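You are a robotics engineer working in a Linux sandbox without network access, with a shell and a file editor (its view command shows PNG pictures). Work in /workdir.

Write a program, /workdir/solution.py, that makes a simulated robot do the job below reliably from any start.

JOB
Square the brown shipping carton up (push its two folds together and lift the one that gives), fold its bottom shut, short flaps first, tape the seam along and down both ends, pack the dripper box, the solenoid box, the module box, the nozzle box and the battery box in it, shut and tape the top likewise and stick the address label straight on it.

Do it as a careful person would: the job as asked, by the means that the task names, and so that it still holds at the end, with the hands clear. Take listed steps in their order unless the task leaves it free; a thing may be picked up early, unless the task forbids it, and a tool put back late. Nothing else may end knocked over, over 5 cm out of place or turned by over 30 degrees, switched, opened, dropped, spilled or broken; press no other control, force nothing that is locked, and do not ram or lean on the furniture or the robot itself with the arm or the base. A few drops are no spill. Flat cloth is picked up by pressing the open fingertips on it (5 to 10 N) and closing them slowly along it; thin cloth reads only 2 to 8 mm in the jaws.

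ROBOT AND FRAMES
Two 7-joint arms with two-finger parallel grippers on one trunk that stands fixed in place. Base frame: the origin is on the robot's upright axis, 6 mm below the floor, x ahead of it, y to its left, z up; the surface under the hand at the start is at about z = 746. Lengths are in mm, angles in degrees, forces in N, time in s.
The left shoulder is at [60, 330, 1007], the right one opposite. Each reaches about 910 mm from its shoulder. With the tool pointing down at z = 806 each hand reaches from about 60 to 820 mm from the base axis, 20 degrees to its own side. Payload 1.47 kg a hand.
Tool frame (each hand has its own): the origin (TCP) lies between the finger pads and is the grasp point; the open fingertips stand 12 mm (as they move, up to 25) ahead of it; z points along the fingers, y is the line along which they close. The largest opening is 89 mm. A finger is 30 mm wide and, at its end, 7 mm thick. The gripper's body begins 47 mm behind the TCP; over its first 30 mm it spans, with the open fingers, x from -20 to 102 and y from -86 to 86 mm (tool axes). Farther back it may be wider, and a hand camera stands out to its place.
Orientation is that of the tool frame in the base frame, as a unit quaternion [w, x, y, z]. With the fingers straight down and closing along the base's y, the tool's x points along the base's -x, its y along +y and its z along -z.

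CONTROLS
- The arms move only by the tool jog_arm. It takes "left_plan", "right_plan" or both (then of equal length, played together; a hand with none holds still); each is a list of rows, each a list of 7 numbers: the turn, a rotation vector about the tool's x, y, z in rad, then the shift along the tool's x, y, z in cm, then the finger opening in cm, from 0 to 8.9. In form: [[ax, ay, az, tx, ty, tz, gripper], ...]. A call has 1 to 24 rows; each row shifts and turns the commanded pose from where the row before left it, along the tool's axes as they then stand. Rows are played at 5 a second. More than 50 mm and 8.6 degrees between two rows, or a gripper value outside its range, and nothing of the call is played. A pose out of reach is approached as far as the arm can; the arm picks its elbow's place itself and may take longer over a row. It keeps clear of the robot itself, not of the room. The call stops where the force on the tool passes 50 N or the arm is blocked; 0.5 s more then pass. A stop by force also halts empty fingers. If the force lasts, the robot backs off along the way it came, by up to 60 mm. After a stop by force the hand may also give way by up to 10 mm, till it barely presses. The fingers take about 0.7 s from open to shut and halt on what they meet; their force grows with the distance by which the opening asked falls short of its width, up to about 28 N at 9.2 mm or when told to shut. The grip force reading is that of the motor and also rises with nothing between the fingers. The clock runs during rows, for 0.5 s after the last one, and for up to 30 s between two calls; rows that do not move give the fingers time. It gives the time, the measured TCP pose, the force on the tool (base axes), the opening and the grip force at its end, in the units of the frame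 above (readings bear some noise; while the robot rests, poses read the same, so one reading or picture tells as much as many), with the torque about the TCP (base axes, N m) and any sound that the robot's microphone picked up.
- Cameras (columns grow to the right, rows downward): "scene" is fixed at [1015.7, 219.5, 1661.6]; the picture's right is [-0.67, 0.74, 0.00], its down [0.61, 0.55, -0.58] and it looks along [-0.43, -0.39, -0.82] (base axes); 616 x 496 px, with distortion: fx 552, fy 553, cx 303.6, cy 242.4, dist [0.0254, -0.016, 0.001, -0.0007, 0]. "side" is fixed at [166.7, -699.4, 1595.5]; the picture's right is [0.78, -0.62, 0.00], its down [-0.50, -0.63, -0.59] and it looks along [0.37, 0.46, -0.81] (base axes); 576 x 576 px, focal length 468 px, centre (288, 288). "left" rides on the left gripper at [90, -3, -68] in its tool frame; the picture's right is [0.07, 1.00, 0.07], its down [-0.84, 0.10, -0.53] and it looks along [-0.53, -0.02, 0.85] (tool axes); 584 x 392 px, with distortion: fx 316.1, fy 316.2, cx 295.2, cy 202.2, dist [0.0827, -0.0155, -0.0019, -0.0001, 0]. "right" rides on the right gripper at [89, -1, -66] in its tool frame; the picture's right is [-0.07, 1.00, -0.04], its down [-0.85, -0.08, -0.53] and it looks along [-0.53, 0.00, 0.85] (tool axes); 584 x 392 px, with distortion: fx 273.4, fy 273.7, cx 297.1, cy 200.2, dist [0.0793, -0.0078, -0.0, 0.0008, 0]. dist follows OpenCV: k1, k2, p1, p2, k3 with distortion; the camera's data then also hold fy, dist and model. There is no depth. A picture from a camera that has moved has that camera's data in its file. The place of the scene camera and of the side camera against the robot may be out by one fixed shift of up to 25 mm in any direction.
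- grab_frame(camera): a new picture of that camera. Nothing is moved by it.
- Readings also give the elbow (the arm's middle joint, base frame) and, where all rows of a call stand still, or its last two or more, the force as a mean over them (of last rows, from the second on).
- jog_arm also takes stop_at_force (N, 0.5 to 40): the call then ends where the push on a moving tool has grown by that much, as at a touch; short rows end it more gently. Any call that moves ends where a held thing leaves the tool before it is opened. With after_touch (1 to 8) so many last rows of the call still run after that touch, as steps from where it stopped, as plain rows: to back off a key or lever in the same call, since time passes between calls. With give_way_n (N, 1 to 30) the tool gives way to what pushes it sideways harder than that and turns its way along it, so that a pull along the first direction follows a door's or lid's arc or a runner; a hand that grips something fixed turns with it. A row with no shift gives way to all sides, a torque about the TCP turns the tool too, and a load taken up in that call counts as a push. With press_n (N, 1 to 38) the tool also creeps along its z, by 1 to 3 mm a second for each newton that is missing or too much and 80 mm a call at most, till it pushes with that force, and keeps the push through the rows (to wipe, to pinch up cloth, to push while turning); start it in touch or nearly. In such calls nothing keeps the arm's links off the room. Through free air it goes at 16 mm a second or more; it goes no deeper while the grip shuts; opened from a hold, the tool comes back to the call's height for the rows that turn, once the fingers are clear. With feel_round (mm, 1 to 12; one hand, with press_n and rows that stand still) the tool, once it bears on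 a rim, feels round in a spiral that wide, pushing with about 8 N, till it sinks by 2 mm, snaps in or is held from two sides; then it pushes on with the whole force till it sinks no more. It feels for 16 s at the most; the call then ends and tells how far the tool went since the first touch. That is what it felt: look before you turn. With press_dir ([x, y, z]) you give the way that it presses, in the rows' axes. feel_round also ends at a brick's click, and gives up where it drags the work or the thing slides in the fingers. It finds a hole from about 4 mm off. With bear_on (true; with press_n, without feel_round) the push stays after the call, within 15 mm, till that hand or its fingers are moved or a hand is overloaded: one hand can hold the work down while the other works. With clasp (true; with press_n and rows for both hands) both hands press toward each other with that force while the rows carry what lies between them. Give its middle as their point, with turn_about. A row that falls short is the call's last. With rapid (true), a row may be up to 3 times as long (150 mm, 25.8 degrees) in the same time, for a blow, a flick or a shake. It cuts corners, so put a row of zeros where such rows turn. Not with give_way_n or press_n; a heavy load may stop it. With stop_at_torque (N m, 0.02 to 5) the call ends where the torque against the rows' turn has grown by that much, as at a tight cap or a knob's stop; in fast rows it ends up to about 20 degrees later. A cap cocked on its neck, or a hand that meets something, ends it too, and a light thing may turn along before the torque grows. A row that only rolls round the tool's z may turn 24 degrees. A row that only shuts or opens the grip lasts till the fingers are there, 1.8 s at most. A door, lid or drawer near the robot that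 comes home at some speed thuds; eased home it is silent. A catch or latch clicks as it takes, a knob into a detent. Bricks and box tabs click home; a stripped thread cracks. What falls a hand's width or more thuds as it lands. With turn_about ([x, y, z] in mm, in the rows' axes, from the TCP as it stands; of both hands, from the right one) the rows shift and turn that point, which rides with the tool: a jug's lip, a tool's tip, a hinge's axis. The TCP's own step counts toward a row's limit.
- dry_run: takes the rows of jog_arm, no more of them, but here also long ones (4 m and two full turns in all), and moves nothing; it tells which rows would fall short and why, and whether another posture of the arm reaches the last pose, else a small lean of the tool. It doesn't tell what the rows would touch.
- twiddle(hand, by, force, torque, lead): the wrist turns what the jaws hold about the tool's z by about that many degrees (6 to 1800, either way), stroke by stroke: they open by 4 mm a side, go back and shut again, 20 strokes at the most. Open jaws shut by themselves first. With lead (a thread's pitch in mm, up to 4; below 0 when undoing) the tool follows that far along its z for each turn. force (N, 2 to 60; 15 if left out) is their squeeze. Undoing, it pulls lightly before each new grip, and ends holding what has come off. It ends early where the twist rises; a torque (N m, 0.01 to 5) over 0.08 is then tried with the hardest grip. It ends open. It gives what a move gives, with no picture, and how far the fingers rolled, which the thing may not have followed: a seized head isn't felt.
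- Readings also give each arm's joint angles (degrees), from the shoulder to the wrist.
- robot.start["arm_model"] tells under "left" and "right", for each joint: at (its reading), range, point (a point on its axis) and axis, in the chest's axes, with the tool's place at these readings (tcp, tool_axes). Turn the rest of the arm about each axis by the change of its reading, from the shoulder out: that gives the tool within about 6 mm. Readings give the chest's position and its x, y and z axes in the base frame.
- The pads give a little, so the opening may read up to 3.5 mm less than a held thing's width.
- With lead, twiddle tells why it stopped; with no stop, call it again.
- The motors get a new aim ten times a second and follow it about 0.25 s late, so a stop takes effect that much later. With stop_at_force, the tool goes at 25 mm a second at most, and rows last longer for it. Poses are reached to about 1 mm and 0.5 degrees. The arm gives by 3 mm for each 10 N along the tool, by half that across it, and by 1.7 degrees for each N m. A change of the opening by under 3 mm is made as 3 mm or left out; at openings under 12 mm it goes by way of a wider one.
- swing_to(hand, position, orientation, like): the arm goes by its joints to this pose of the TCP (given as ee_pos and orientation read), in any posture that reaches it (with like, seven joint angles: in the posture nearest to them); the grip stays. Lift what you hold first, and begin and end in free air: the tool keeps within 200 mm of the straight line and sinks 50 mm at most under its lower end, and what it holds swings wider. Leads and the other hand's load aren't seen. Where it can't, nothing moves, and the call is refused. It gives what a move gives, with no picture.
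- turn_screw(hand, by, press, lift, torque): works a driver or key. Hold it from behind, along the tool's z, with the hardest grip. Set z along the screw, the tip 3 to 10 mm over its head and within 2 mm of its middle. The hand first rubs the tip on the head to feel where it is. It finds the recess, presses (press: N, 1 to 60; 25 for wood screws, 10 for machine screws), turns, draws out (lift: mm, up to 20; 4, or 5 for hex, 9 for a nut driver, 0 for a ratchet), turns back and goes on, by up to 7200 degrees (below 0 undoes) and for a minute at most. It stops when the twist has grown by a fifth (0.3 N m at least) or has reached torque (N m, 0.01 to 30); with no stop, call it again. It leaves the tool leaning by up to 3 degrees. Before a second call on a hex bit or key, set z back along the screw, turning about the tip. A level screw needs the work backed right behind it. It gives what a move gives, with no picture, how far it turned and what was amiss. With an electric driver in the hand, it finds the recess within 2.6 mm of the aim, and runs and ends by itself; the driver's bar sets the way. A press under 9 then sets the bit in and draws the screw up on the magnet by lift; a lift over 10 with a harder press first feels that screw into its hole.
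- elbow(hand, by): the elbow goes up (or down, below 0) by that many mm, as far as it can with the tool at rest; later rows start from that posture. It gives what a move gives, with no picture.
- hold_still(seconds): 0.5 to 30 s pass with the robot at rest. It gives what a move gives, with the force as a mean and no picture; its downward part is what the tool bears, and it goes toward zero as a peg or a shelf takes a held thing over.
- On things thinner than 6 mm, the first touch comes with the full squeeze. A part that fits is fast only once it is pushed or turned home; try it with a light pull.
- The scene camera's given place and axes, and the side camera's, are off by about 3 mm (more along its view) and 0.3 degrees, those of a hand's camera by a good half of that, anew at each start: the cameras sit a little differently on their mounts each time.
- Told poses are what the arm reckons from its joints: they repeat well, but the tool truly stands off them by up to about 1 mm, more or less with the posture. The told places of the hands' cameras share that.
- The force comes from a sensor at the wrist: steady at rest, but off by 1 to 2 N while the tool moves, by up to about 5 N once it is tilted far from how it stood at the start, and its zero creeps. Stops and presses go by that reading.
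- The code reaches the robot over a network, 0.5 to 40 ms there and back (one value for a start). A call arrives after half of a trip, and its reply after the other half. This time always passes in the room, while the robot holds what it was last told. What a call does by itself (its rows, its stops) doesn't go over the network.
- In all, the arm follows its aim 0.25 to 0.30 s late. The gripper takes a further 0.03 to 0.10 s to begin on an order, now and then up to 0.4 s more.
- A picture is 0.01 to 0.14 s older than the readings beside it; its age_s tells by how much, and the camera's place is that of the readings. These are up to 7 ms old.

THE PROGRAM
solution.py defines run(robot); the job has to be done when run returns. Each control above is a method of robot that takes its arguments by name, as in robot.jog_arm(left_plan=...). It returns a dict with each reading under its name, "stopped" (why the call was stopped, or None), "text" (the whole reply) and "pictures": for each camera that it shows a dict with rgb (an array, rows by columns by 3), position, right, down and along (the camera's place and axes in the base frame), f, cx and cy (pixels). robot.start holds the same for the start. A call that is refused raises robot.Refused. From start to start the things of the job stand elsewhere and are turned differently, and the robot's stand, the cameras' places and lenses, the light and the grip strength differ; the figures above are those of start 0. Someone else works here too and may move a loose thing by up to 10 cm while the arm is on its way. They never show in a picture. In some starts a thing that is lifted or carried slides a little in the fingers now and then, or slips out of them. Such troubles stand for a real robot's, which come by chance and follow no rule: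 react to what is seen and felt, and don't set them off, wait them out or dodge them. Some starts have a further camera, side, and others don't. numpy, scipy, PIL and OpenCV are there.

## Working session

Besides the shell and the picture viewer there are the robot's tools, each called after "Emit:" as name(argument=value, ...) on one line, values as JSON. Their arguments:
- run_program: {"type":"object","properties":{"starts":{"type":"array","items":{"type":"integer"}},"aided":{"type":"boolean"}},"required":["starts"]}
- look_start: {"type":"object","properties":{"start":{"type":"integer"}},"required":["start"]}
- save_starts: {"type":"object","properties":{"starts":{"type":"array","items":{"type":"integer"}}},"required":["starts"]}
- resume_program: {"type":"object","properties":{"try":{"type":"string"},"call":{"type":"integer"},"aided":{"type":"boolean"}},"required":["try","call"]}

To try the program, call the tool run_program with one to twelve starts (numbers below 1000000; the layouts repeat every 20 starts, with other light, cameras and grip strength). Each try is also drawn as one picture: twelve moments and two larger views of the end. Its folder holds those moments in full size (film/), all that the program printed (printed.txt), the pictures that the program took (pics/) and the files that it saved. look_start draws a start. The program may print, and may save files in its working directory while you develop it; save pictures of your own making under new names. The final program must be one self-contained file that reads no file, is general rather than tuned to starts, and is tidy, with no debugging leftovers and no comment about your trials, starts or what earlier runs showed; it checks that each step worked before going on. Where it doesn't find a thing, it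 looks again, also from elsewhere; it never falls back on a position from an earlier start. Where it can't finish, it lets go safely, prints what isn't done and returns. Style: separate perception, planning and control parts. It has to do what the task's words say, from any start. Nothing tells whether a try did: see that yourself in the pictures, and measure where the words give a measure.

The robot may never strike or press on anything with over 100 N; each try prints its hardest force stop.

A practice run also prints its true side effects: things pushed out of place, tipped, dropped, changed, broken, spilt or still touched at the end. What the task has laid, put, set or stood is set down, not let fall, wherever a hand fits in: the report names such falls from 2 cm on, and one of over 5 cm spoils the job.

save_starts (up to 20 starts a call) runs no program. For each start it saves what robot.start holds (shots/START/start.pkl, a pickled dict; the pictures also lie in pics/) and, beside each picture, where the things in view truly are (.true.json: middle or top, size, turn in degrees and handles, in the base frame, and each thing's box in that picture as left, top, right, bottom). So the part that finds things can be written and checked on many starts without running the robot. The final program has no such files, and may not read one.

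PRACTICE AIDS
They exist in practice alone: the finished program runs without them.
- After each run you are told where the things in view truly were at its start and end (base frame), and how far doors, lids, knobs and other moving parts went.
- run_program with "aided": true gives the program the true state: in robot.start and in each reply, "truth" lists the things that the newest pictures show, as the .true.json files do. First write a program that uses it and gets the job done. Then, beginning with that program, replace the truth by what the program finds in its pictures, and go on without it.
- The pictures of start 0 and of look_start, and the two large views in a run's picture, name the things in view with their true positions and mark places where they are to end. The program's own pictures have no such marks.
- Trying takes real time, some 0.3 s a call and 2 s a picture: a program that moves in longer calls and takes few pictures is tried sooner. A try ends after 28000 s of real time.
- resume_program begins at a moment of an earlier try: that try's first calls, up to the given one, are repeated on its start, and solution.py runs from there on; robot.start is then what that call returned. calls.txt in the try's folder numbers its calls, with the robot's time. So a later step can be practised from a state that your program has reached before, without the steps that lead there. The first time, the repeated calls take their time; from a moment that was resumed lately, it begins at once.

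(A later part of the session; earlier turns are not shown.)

View /workdir/v/a.png

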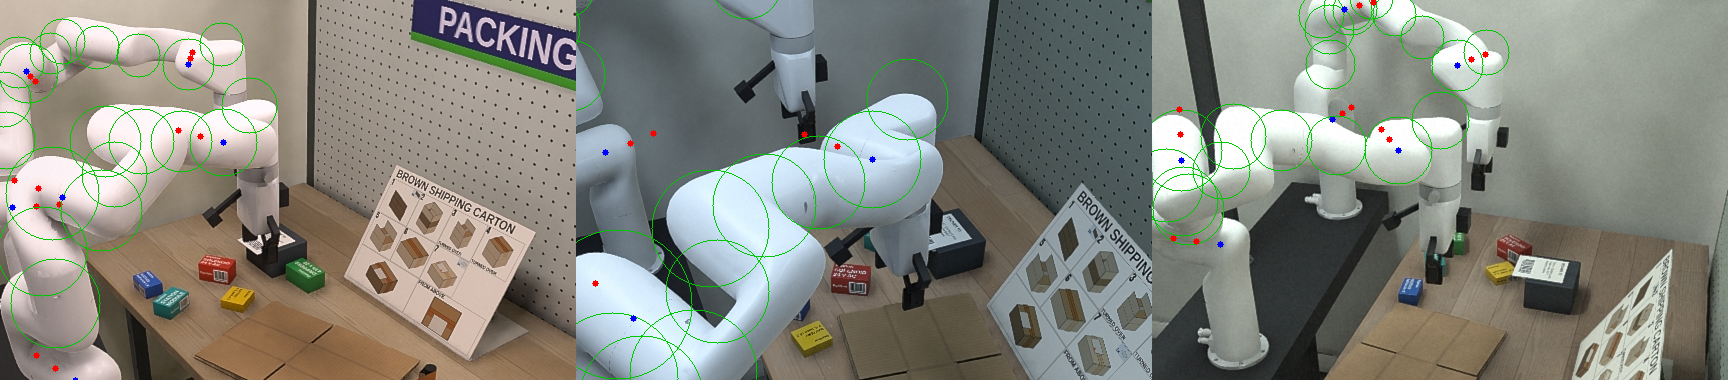

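```bash
cd /workdir && wc -l parts/*.py && ls parts_dev && cat b mk
```

```text
   218 parts/10_geometry.py
    97 parts/20_perception.py
   191 parts/22_things.py
   151 parts/24_carton.py
   220 parts/30_planning.py
   404 parts/40_moves.py
   179 parts/45_scene.py
   222 parts/50_control.py
   153 parts/55_lookout.py
   326 parts/60_job.py
  2161 total
aided.py
dev.py
main.py
mockjob.py
s1.py
x1.py
x2.py
x3.py
x4.py
x5.py
x6.py
x7.py
x8.py
#!/bin/bash
# [UNTIL=word] ./b "devfile ..." [try call]
( cat parts/*.py; echo "RESUME = ('$2', ${3:-0}); UNTIL = '$UNTIL'"; cat parts_dev/dev.py parts_dev/main.py; for f in $1; do cat parts_dev/$f.py; done ) > solution.py; python3 -m py_compile solution.py
#!/bin/bash
# mk k... : mock scenes, brief
./b mockjob; cp solution.py /tmp/mocksol.py
for k in "$@"; do ( OMP_NUM_THREADS=1 OPENBLAS_NUM_THREADS=1 python3 mock.py $k > /tmp/mk$k.txt 2>&1 ) & [ $(jobs -r | wc -l) -ge 2 ] && wait -n; done; wait
for k in "$@"; do echo "--- $k $(grep '^==' /tmp/mk$k.txt | tail -1) $(grep '^  chose' /tmp/mk$k.txt | sed 's/  chose//; s/place to work/S/; s/room to turn t/U/; s/\.0//g' | tr '\n' ';')"; grep -q 'label on' /tmp/mk$k.txt || grep -v '^  \|^Trace\|^==\|^$\| end, real' /tmp/mk$k.txt | tail -${N:-3} | cut -c1-240; done
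```

```bash
cd /workdir && cat parts/50_control.py
```

```text
# ======================================================================================
# CONTROL
# ======================================================================================

class Slipped(Failed):
    """What a hand held has left its fingers."""


class NoWay(Failed):
    """An arm cannot get to where it is wanted."""


class Hands:
    """Moves the two hands by poses in the base frame and keeps their readings."""

    def __init__(self, robot):
        self.robot = robot
        self.reading = robot.start
        self.planner = MotionPlanner(robot.start)
        self.aim = {hand: opened(self.pose(hand), WIDE) for hand in OTHER}

    def call(self, control, **arguments):
        reply = getattr(self.robot, control)(**arguments)
        if "left_ee_pos" in reply:
            self.reading = reply
        return reply

    def pose(self, hand):
        w, x, y, z = self.reading[hand + "_orientation"]
        return Pose(vec(*self.reading[hand + "_ee_pos"]), Rotation.from_quat([x, y, z, w]).as_matrix(), self.width(hand))

    def width(self, hand):
        return float(self.reading[hand + "_width"])

    def force(self, hand):
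        return vec(*self.reading[hand + "_wrist_force"])

    def torque(self, hand):
        return vec(*self.reading[hand + "_torque"])

    def joints(self, hand):
        return vec(*self.reading[hand + "_joint angles"])

    def bulk(self, hand, path=None):
        """The room that an arm takes up now, or will take up on a path."""
        q = self.joints(hand)[None]
        if path is None:
            return self.planner.bulk(hand, q, self.width(hand))
        return self.planner.bulk(hand, self.planner.arms[hand].follow(q, self.planner.rows(path))[0][0], path[-1].g)

    def view(self, picture):
        """A picture, with the parts marked that show the robot itself."""
        view = View(picture)
        for hand in OTHER:
            pose, (centres, radii, _) = self.pose(hand), self.bulk(hand)
            view.cover(block.carried_by(pose) for block in hand_blocks(pose.g))
            view.cover(Block(centres[0, i], view.axes.T, vec(1, 1, 0.5) * radii[i]) for i in range(len(Arm.ARM_RADII)))
        return view

    def look(self, camera):
        return self.view(self.call("grab_frame", camera=camera)["pictures"][camera])

    def wait(self, seconds):
        self.call("hold_still", seconds=float(seconds))

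    def resync(self, hand):
        self.aim[hand] = opened(self.pose(hand), self.aim[hand].g)

    @staticmethod
    def row(start, goal):
        twist = Rotation.from_matrix(start.R.T @ goal.R).as_rotvec()
        return [*twist.tolist(), *(start.R.T @ (goal.p - start.p) / 10).tolist(), float(goal.g) / 10]

    def move(self, paths, step=40.0, turn=8.0, touch=None):
        """Play paths, given by hand, at `step` mm a row. With `touch`, stop at that force and tell so."""
        paths = {hand: [path] if isinstance(path, Pose) else path for hand, path in paths.items()}
        rows = densify(self.aim, paths, step, turn)
        options = {} if touch is None else {"stop_at_force": float(touch)}
        count = len(next(iter(rows.values())))
        size = math.ceil(count / math.ceil(count / 24))
        for first in range(0, count, size):
            part = {hand: [self.aim[hand]] + rows[hand][first:first + size] for hand in paths}
            plans = {hand + "_plan": list(map(self.row, poses, poses[1:])) for hand, poses in part.items()}
            reply = self.call("jog_arm", **plans, **options)
            self.aim.update({hand: poses[-1] for hand, poses in part.items()})
            trouble = reply["stopped"] or next((key for key in reply if "out of reach" in key or "leant on" in key), None)
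            if trouble:
                for hand in OTHER:
                    self.resync(hand)
                if touch is not None and "as much as was asked" in trouble:
                    return True
                raise (Slipped if "left the tool" in trouble else Failed)(trouble)
        return False

    def play(self, *stages):
        """Play stages one after the other, and tell whether a touch ended them."""
        return any(self.move(stage.paths, step=stage.step, touch=stage.touch) for stage in stages)

    def bear(self, hand, direction, force, unloaded, travel):
        """Creep till a hand pushes with a force. Unlike a stop at a touch, this keeps the other hand's push."""
        gone = 0.0
        for _ in range(16):
            missing = force - (unloaded - self.force(hand)) @ direction
            if abs(missing) < 0.2 * force:
                return
            step = 3.0 if missing > 0.85 * force else float(np.clip(missing / 1.8, -4, 4))
            gone += step
            if gone > travel:
                break
            self.shift(hand, direction * step)
        raise Failed(f"the {hand} hand finds nothing firm to press on")

    def shift(self, hand, by, **options):
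        return self.move({hand: shifted(self.aim[hand], by)}, **options)

    def grip(self, hand, opening):
        self.move({hand: [opened(self.aim[hand], opening)] * 2})
        return self.width(hand)

    def grip_gently(self, hand, width):
        """Close on a thing of about this width with some 12 N; tells whether it is there."""
        asked = width - 2
        while self.grip(hand, asked) > width - 9:
            if self.width(hand) - asked > 4:
                return self.width(hand) < width + 7
            asked = self.width(hand) - 5.5
        return False

    def settle(self, hand, pose):
        """In free air, take out what the hand stands off a pose."""
        actual = self.pose(hand)
        if norm(actual.p - pose.p) > 1.3 or angle_between(actual.R, pose.R) > 0.6 or self.aim[hand].g != pose.g:
            self.resync(hand)
            self.move({hand: pose})

    def swing(self, hand, way):
        """Go through postures by the joints, in stretches short enough to be foreseen."""
        arm = self.planner.arms[hand]
        for goal in way:
            start = self.joints(hand)
            for count in range(1, 9):
                t = np.linspace(0, 1, 8 * count + 1)
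                places = arm.forward(start + (goal - start) * t[:, None])[0]
                chords = np.column_stack([np.interp(t, t[::8], places[::8, i]) for i in range(3)])
                if np.linalg.norm(places - chords, axis=1).max() < 120 and (chords - places)[:, 2].max() < 35:
                    break
            for k in range(1, count + 1):
                q = start + (goal - start) * k / count
                p, R = arm.forward(q)[:2]
                x, y, z, w = Rotation.from_matrix(R).as_quat().tolist()
                reply = self.call("swing_to", hand=hand, position=p.tolist(), orientation=[w, x, y, z], like=q.tolist())
                self.resync(hand)
                if reply["stopped"]:
                    raise (Slipped if "left the tool" in reply["stopped"] else Failed)(reply["stopped"])

    def approach(self, hand, paths, touched=(), beside=None):
        """Bring a hand through free air to the start of one of some paths, in a posture that suits all of it.

        `beside` is where the other arm will be meanwhile, if not where it is. Returns the path's index.
        """
        planner, other = self.planner, self.bulk(OTHER[hand])
        beside = beside or other
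        for index, path in enumerate(paths):
            way = planner.straight_way(hand, self.joints(hand), self.aim[hand], path, other, beside, touched)
            if way:
                self.move({hand: way}, step=45)
                self.settle(hand, path[0])
                return index
        for index, path in enumerate(paths):
            for trail in planner.best_trails(hand, path, self.joints(hand), beside, touched)[0][:4]:
                way = planner.joint_way(hand, self.joints(hand), trail[0], self.width(hand), other)
                if way is None:
                    continue
                try:
                    self.swing(hand, way)
                except self.robot.Refused:
                    continue
                self.settle(hand, path[0])
                return index
        raise NoWay(f"the {hand} arm finds no clear way")

    def park(self, hand):
        """Take a hand out of the other's way, up and to its own side."""
        side = 1 if hand == LEFT else -1
        here = self.aim[hand]
        turns = sorted((frame(X * lean - Z, heading(yaw)) for lean in (0, 0.5) for yaw in range(0, 360, 45)),
                       key=lambda R: angle_between(R, here.R))
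        height = self.planner.arms[hand].shoulder[2] + 90
        self.approach(hand, [[Pose(vec(410, side * y, height), R, here.g)] for y in (450, 300) for R in turns[:6]])

    def reach(self, hand, paths, touched=()):
        """Like `approach`, but the other hand is idle and makes way if it has to."""
        try:
            return self.approach(hand, paths, touched)
        except NoWay:
            self.park(OTHER[hand])
            return self.approach(hand, paths, touched)

    def withdraw(self, hand, height):
        """Raise a hand straight up to a height, or as far as it gets."""
        self.resync(hand)
        with contextlib.suppress(Failed):
            self.shift(hand, Z * max(height - self.aim[hand].p[2], 1), step=20)

    def approach_both(self, paths, touched=()):
        """Bring both hands to the starts of paths that they are to play together."""
        touched = (*touched, LEFT, RIGHT)
        for first, clear_away in ((LEFT, False), (RIGHT, False), (LEFT, True), (RIGHT, True)):
            second = OTHER[first]
            expected = self.planner.expected_bulk(second, paths[second], self.joints(second), touched)
            if expected is None:
                break
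            try:
                if clear_away:
                    self.park(second)
                self.approach(first, [paths[first]], touched, expected)
                self.approach(second, [paths[second]], touched, self.bulk(first, paths[first]))
                return
            except NoWay:
                continue
        raise NoWay("the arms find no clear way")
```

```bash
cd /workdir && cat parts/60_job.py
```

```text
# ======================================================================================
# THE JOB
# ======================================================================================

class Job:
    """The steps of the job. Each looks first, acts, and checks what came of it."""

    def __init__(self, hands):
        self.hands, self.scene = hands, Scene(hands.planner)
        self.lookout = Lookout(hands, self.scene)
        self.unloaded, self.gun_home = {}, None

    def steps(self):
        return [("survey the bench", self.lookout.survey), ("square the carton", self.square),
                ("stand the carton up", self.stand_up), ("fold the bottom shut", partial(self.fold, 120, 3)),
                ("tape the bottom", self.tape), ("turn the carton over", self.turn_over),
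                *[(f"pack the {name} box", partial(self.pack, name)) for name in BOX_SIZES],
                ("fold the top shut", partial(self.fold, 104, 9)), ("tape the top", self.tape),
                ("stick the label on", self.stick_label)]

    def clear_hands(self, hands):
        for hand in hands:
            self.hands.withdraw(hand, self.scene.level + 270)

    def insist(self, action, hands=(LEFT, RIGHT), tries=3):
        """Do something; if it fails, take the hands clear and begin it anew."""
        for _ in range(tries - 1):
            try:
                return action()
            except Failed as trouble:
                print(f"trying again: {trouble}")
                self.clear_hands(hands)
        return action()

    def press_along(self, paths, force, travel, step):
        """Bear down at the start of paths, given by hand, and keep that depth along them."""
        hands = self.hands
        for hand in paths:
            hands.bear(hand, -Z, force, self.unloaded[hand], travel)
        hands.move({hand: [shifted(pose, hands.aim[hand].p - path[0].p) for pose in path[1:]]
                    for hand, path in paths.items()}, step=step)

    def tare(self, *hands):
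        self.unloaded.update({hand: self.hands.force(hand) for hand in hands})

    # ---- erecting and turning the carton ----

    def drag(self, flat):
        (reach, slide, leave), goal = self.scene.dragging(flat)
        self.hands.approach_both(whole([reach, slide, leave]), NEAR_THINGS)
        self.hands.play(reach)
        self.tare(LEFT, RIGHT)
        self.press_along(slide.paths, 8, 20, slide.step)
        self.hands.play(leave)
        self.scene.obstacles["carton"] = goal
        self.hands.park(LEFT)

    def open_up(self):
        hands, scene = self.hands, self.scene
        for drags_left in (3, 2, 1, 0):
            flat = self.lookout.flat_carton()
            margin, plan = scene.squaring(flat)
            if margin > 2 * drags_left:
                break
            if not drags_left:
                raise Failed("the carton does not come to lie where it can be squared")
            self.drag(flat)
        stages, tube = plan
        hands.approach_both(whole(stages), NEAR_THINGS)
        if hands.play(*stages[:2]):
            raise Failed("a finger has met something beside the fold")
        hands.play(*stages[2:-1])
        hands.wait(14)
        hands.play(stages[-1])
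        scene.note_carton(tube)
        if abs(self.lookout.carton(LEFT, "tube")[1]) > 14:
            raise Failed("the carton does not stay square")

    def square(self):
        self.insist(self.open_up)

    def tip(self, goal, turn):
        hands, start = self.hands, self.scene.carton
        stages = chosen([self.scene.tipping(start, goal, turn)], "room to clasp the carton")
        reach, squeeze, carry, land, release, leave = stages
        hands.approach_both(whole(stages), NEAR_THINGS)
        hands.play(reach)
        unloaded = hands.force(RIGHT) - hands.force(LEFT)
        hands.play(squeeze)
        if (hands.force(RIGHT) - hands.force(LEFT) - unloaded) @ start.R[:, 0] < 8:
            raise Failed("the hands have no hold of the carton")
        hands.play(carry, land)
        hands.move({hand: shifted(hands.aim[hand], goal.R[:, 0] * OUTWARD[hand] * 6) for hand in OTHER}, step=3)
        hands.play(release, leave)
        self.scene.note_carton(goal)

    def stand_up(self):
        self.tip(self.scene.standing_place(), 90)
        self.lookout.carton(RIGHT, "open")

    def turn_over(self):
        lying, upright, turn = self.scene.turning()
        self.tip(lying, turn)
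        self.tip(upright, turn)
        self.hands.park(RIGHT)
        self.lookout.carton(LEFT, "open")

    # ---- shutting and taping ----

    def lead_flaps(self, paths):
        """From above, bear down on the edges of flaps and lead them along paths, given by hand."""
        hands = self.hands
        self.tare(*paths)
        hands.move({hand: path[1] for hand, path in paths.items()}, step=8)
        self.press_along({hand: path[1:6] for hand, path in paths.items()}, 12, 7, 9)
        hands.move({hand: path[6:] for hand, path in paths.items()}, step=9)

    def fold(self, crease_angle, crease_time):
        """Fold the upper flaps shut. The left hand is left holding them."""
        hands, flaps, touched = self.hands, Flaps(self.scene.carton), (*NEAR_CARTON, LEFT, RIGHT)
        short = {hand: flaps.short(hand, crease_angle) for hand in OTHER}
        hands.approach_both(short, NEAR_CARTON)
        self.lead_flaps(short)
        hands.wait(crease_time)
        hands.move({hand: flaps.off_short(hand, crease_angle) for hand in OTHER})

        hands.approach(LEFT, [flaps.left_path()], touched, self.scene.taping(flaps.carton)[1])
        over, high, low, down = (flaps.across_short(above) for above in (135, 60, 15, -7))
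        hands.approach(RIGHT, [[over, down, over] + flaps.near()], touched, hands.bulk(LEFT, flaps.far()))
        hands.move({RIGHT: shifted(down, Z * 65)})
        hands.move({RIGHT: down}, step=10)
        self.lead_flaps({LEFT: flaps.far()[:-3]})
        hands.move({RIGHT: [low, high, over]}, step=25)
        hands.move({LEFT: flaps.far()[-3:]}, step=9)
        hands.bear(LEFT, -Z, 12, self.unloaded[LEFT], 12)

        hands.move({RIGHT: flaps.near()[0]})
        self.lead_flaps({RIGHT: flaps.near()})
        hands.bear(RIGHT, -Z, 10, self.unloaded[RIGHT], 8)
        hands.move({LEFT: flaps.to_seam()}, step=15)
        hands.bear(LEFT, -Z, 13, self.unloaded[LEFT], 12)
        hands.shift(RIGHT, Z * 70 + flaps.u * 40)
        self.scene.note_carton(flaps.carton, shut=True)
        self.lookout.carton(RIGHT, "shut")

    def take_gun(self):
        hands, obstacles = self.hands, self.scene.obstacles
        gun = self.lookout.gun()
        grasps = gun_grasps(gun)
        grasp = grasps[hands.approach(RIGHT, [from_above(pose) for pose in grasps], ("gun", "bench"))]
        seen = find_gun([hands.look(RIGHT)], self.scene.level)
        if seen and norm(seen.at(*GUN_ROLL) - gun.at(*GUN_ROLL)) > 8:
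            raise Failed("the tape gun has been moved")
        hands.move({RIGHT: shifted(grasp, Z * 40)})
        if hands.move({RIGHT: grasp}, step=10, touch=8):
            raise Failed("the fingers have come down on the tape gun")
        if not 12 < hands.grip(RIGHT, 0) < 32:
            hands.grip(RIGHT, grasp.g)
            raise Failed("the fingers have missed the tape gun")
        self.gun_home = self.gun_home or (opened(grasp, 0), gun)
        del obstacles["gun"]
        hands.planner.loads[RIGHT] = gun_balls(gun_as_held())
        hands.shift(RIGHT, Z * 12, step=3)
        hands.shift(RIGHT, Z * 100, step=25)

    def return_gun(self):
        hands, (grasp, gun) = self.hands, self.gun_home
        hands.approach(RIGHT, [from_above(grasp)], ("bench",))
        hands.move({RIGHT: shifted(grasp, Z * 25)}, step=20)
        hands.move({RIGHT: shifted(grasp, -Z * 6)}, step=5, touch=7)
        hands.grip(RIGHT, 60)
        hands.planner.loads[RIGHT], self.scene.obstacles["gun"], self.gun_home = None, gun, None
        hands.shift(RIGHT, Z * 110)

    def lay_tape(self):
        hands, carton, held = self.hands, self.scene.carton, gun_as_held()
        flaps = Flaps(carton)
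        hands.approach(RIGHT, [TapeRun(carton, held).path()], (*NEAR_CARTON, LEFT), hands.bulk(LEFT, [flaps.on_corner(0)]))
        gun = fit_held_gun(hands.look(RIGHT), held.carried_by(hands.pose(RIGHT)))
        way = TapeRun(carton, gun.relative_to(hands.pose(RIGHT)) if gun else held)
        hands.bear(LEFT, -Z, 20, self.unloaded[LEFT], 16)

        hands.move({RIGHT: way.lead_in()}, step=25)
        self.tare(RIGHT)
        hands.bear(RIGHT, way.ahead, 6.5, self.unloaded[RIGHT], 25)
        hands.move({RIGHT: way.climb(way.place(hands.aim[RIGHT])[0])}, step=6)
        hands.bear(RIGHT, -Z, 7, self.unloaded[RIGHT], 10)
        top = way.place(hands.aim[RIGHT])[1]
        hands.move({RIGHT: way.first_half(top)}, step=8)

        hands.move({LEFT: flaps.to_corner()}, step=18)
        hands.bear(LEFT, -Z, 20, self.unloaded[LEFT], 18)
        hands.move({RIGHT: way.second_half(top)}, step=7)
        hands.bear(RIGHT, -way.ahead, 6.5, hands.force(RIGHT), 22)
        hands.move({RIGHT: way.descent(way.place(hands.aim[RIGHT])[0])}, step=6)
        hands.move({RIGHT: way.cut()}, step=20)
        hands.move({LEFT: flaps.on_corner(90)})

    def tape(self):
        self.insist(self.take_gun, [RIGHT])
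        self.lay_tape()
        self.return_gun()
        if not self.lookout.tape_holds():
            raise Failed("the tape does not lie along the seam and down both ends")

    # ---- packing ----

    def lift_box(self, hand, name, grasp):
        """Grip a box and lift it; returns the box in the tool's frame."""
        hands, obstacles = self.hands, self.scene.obstacles
        hands.reach(hand, [from_above(grasp)], NEAR_THINGS)
        box, seen = obstacles[name], self.lookout.box_in(name, hands.look(hand))
        if not seen or norm(seen.centre - box.centre) > 7:
            obstacles[name] = seen or box
            raise Failed(f"the {name} box has been moved")
        hands.move({hand: shifted(grasp, Z * 45)})
        if hands.move({hand: grasp}, step=10, touch=6):
            raise Failed(f"the fingers have come down on something at the {name} box")
        held = box.relative_to(grasp)
        if not hands.grip_gently(hand, 2 * np.abs(held.R[1]) @ held.half):
            hands.grip(hand, grasp.g)
            raise Failed(f"the fingers have missed the {name} box")
        del obstacles[name]
        hands.planner.loads[hand] = np.array([[*held.at(side * held.half[0] / 2, 0, 0), 34] for side in (-1, 1)])
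        hands.shift(hand, Z * 10, step=5)
        hands.shift(hand, Z * 100, step=30)
        return held

    def set_box_down(self, hand, pose):
        """Lower the held box to a pose, till it stands, and let go of it."""
        hands = self.hands
        holding = opened(pose, hands.aim[hand].g)
        hands.move({hand: shifted(holding, Z * 50)}, step=30)
        if not hands.move({hand: shifted(holding, -Z * 12)}, step=10, touch=3) or hands.pose(hand).p[2] > pose.p[2] + 20:
            raise Failed("the box does not come to stand where it should")
        hands.grip(hand, pose.g)
        hands.planner.loads[hand] = None

    def relay(self, name, box):
        hand, grasp, pose = self.scene.relay(name, box)
        held = self.lift_box(hand, name, grasp)
        self.hands.reach(hand, [from_above(opened(pose, self.hands.aim[hand].g))], NEAR_THINGS)
        self.set_box_down(hand, pose)
        self.scene.obstacles[name] = held.carried_by(pose)
        self.hands.shift(hand, Z * 110)

    def bring_in(self, name):
        """Set a box into the carton; returns the hand that did it."""
        hands, scene = self.hands, self.scene
        box = self.lookout.box(name)
        margin, grip = first_good(scene.packing_grips(name, box), 10)
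        if margin < 3:
            self.relay(name, box)
            box = self.lookout.box(name)
            grip = chosen(scene.packing_grips(name, box), f"way to take the {name} box", 10)
        hand, grasp = grip
        held = self.lift_box(hand, name, grasp)
        packing = Packing(scene.carton, scene.packed)
        pose = packing.setting_pose(name, held, hands.width(hand) + 7)
        hands.reach(hand, [[opened(step, hands.aim[hand].g) for step in (packing.overhead(pose), pose)]], NEAR_CARTON)
        self.set_box_down(hand, pose)
        hands.shift(hand, Z * 42, step=20)
        hands.move({hand: packing.overhead(hands.aim[hand])})
        return hand

    def pack(self, name):
        hands, scene = self.hands, self.scene
        hand = self.insist(partial(self.bring_in, name), tries=5)
        for pushes_left in (2, 1, 0):
            box = self.lookout.packed(hand, name)
            if not box:
                raise Failed(f"the {name} box is not to be seen in the carton")
            push = Packing(scene.carton, scene.packed).pushing_path(name, box)
            if not push or not pushes_left:
                break
            hand = chosen(((hands.planner.margin(pusher, push, NEAR_CARTON), pusher) for pusher in (hand, OTHER[hand])),
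                          f"way to push the {name} box into place", 5)
            hands.reach(hand, [push], NEAR_CARTON)
            hands.move({hand: push[1]}, step=30)
            blocked = hands.move({hand: push[2]}, step=10, touch=5)
            hands.move({hand: push[1] if blocked else push[3:-1]}, step=10)
            hands.move({hand: push[0 if blocked else -1]})
        scene.packed[name] = box

    # ---- labelling ----

    def take_label(self):
        hands, label = self.hands, self.lookout.label()
        back = -label.R[:, 0]
        paths = [from_above(shifted(grasp, back * 45), 60) + [grasp] for grasp in (opened(pose, 30) for pose in label_grasps(label))]
        _, before, grasp = paths[hands.reach(LEFT, paths, ("feeder", "bench"))]
        hands.move({LEFT: before})
        if hands.move({LEFT: grasp}, step=10, touch=6):
            hands.move({LEFT: before})
            raise Failed("the fingers have met the label feeder")
        hands.grip(LEFT, 0)
        hands.shift(LEFT, (back + Z) * 30, step=4)
        hands.shift(LEFT, back * 20 + Z * 90, step=15)
        if share([hands.look(LEFT)], "white", Block(label.at(10, 0, 0), label.R, vec(30, 40, 0)).points(8)) > 0.4:
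            raise Failed("the label has stayed on the feeder")
        hands.planner.loads[LEFT] = np.array([(x, 0, z, 32) for x in (-25, 25) for z in (45, 95)])

    def press_label(self, way, along, across=0):
        self.hands.move({RIGHT: [shifted(self.hands.aim[RIGHT], Z * 12), way.pressing(along, across, 12), way.pressing(along, across)]}, step=15)
        self.hands.bear(RIGHT, -Z, 9, self.unloaded[RIGHT], 12)

    def stick_label(self):
        hands, scene = self.hands, self.scene
        self.insist(self.take_label, [LEFT])
        ways = [Labelling(scene.carton, side, flip) for side in (-1, 1) for flip in (1, -1)]
        way = ways[hands.reach(LEFT, [way.laying() + way.leaving() for way in ways], NEAR_CARTON)]
        hands.approach(RIGHT, [[way.pressing(120, 0, 70), way.pressing(38), way.pressing(-38)]],
                       (*NEAR_CARTON, LEFT), hands.bulk(LEFT, way.laying()))
        self.tare(RIGHT)
        hands.move({LEFT: way.laying()}, step=8)
        self.press_label(way, 38)
        self.press_label(way, 10)
        hands.move({LEFT: way.leaving()}, step=8)
        hands.planner.loads[LEFT] = None
        for along, across in ((-38, 0), (-38, 30), (0, 30), (38, 30), (38, -30), (0, -30), (-38, -30)):
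            self.press_label(way, along, across)
        hands.shift(RIGHT, Z * 90)
        if not label_lies_at(self.lookout.picture(RIGHT, way.place.centre, 280), way.place):
            raise Failed("the label does not lie straight on the carton")
```

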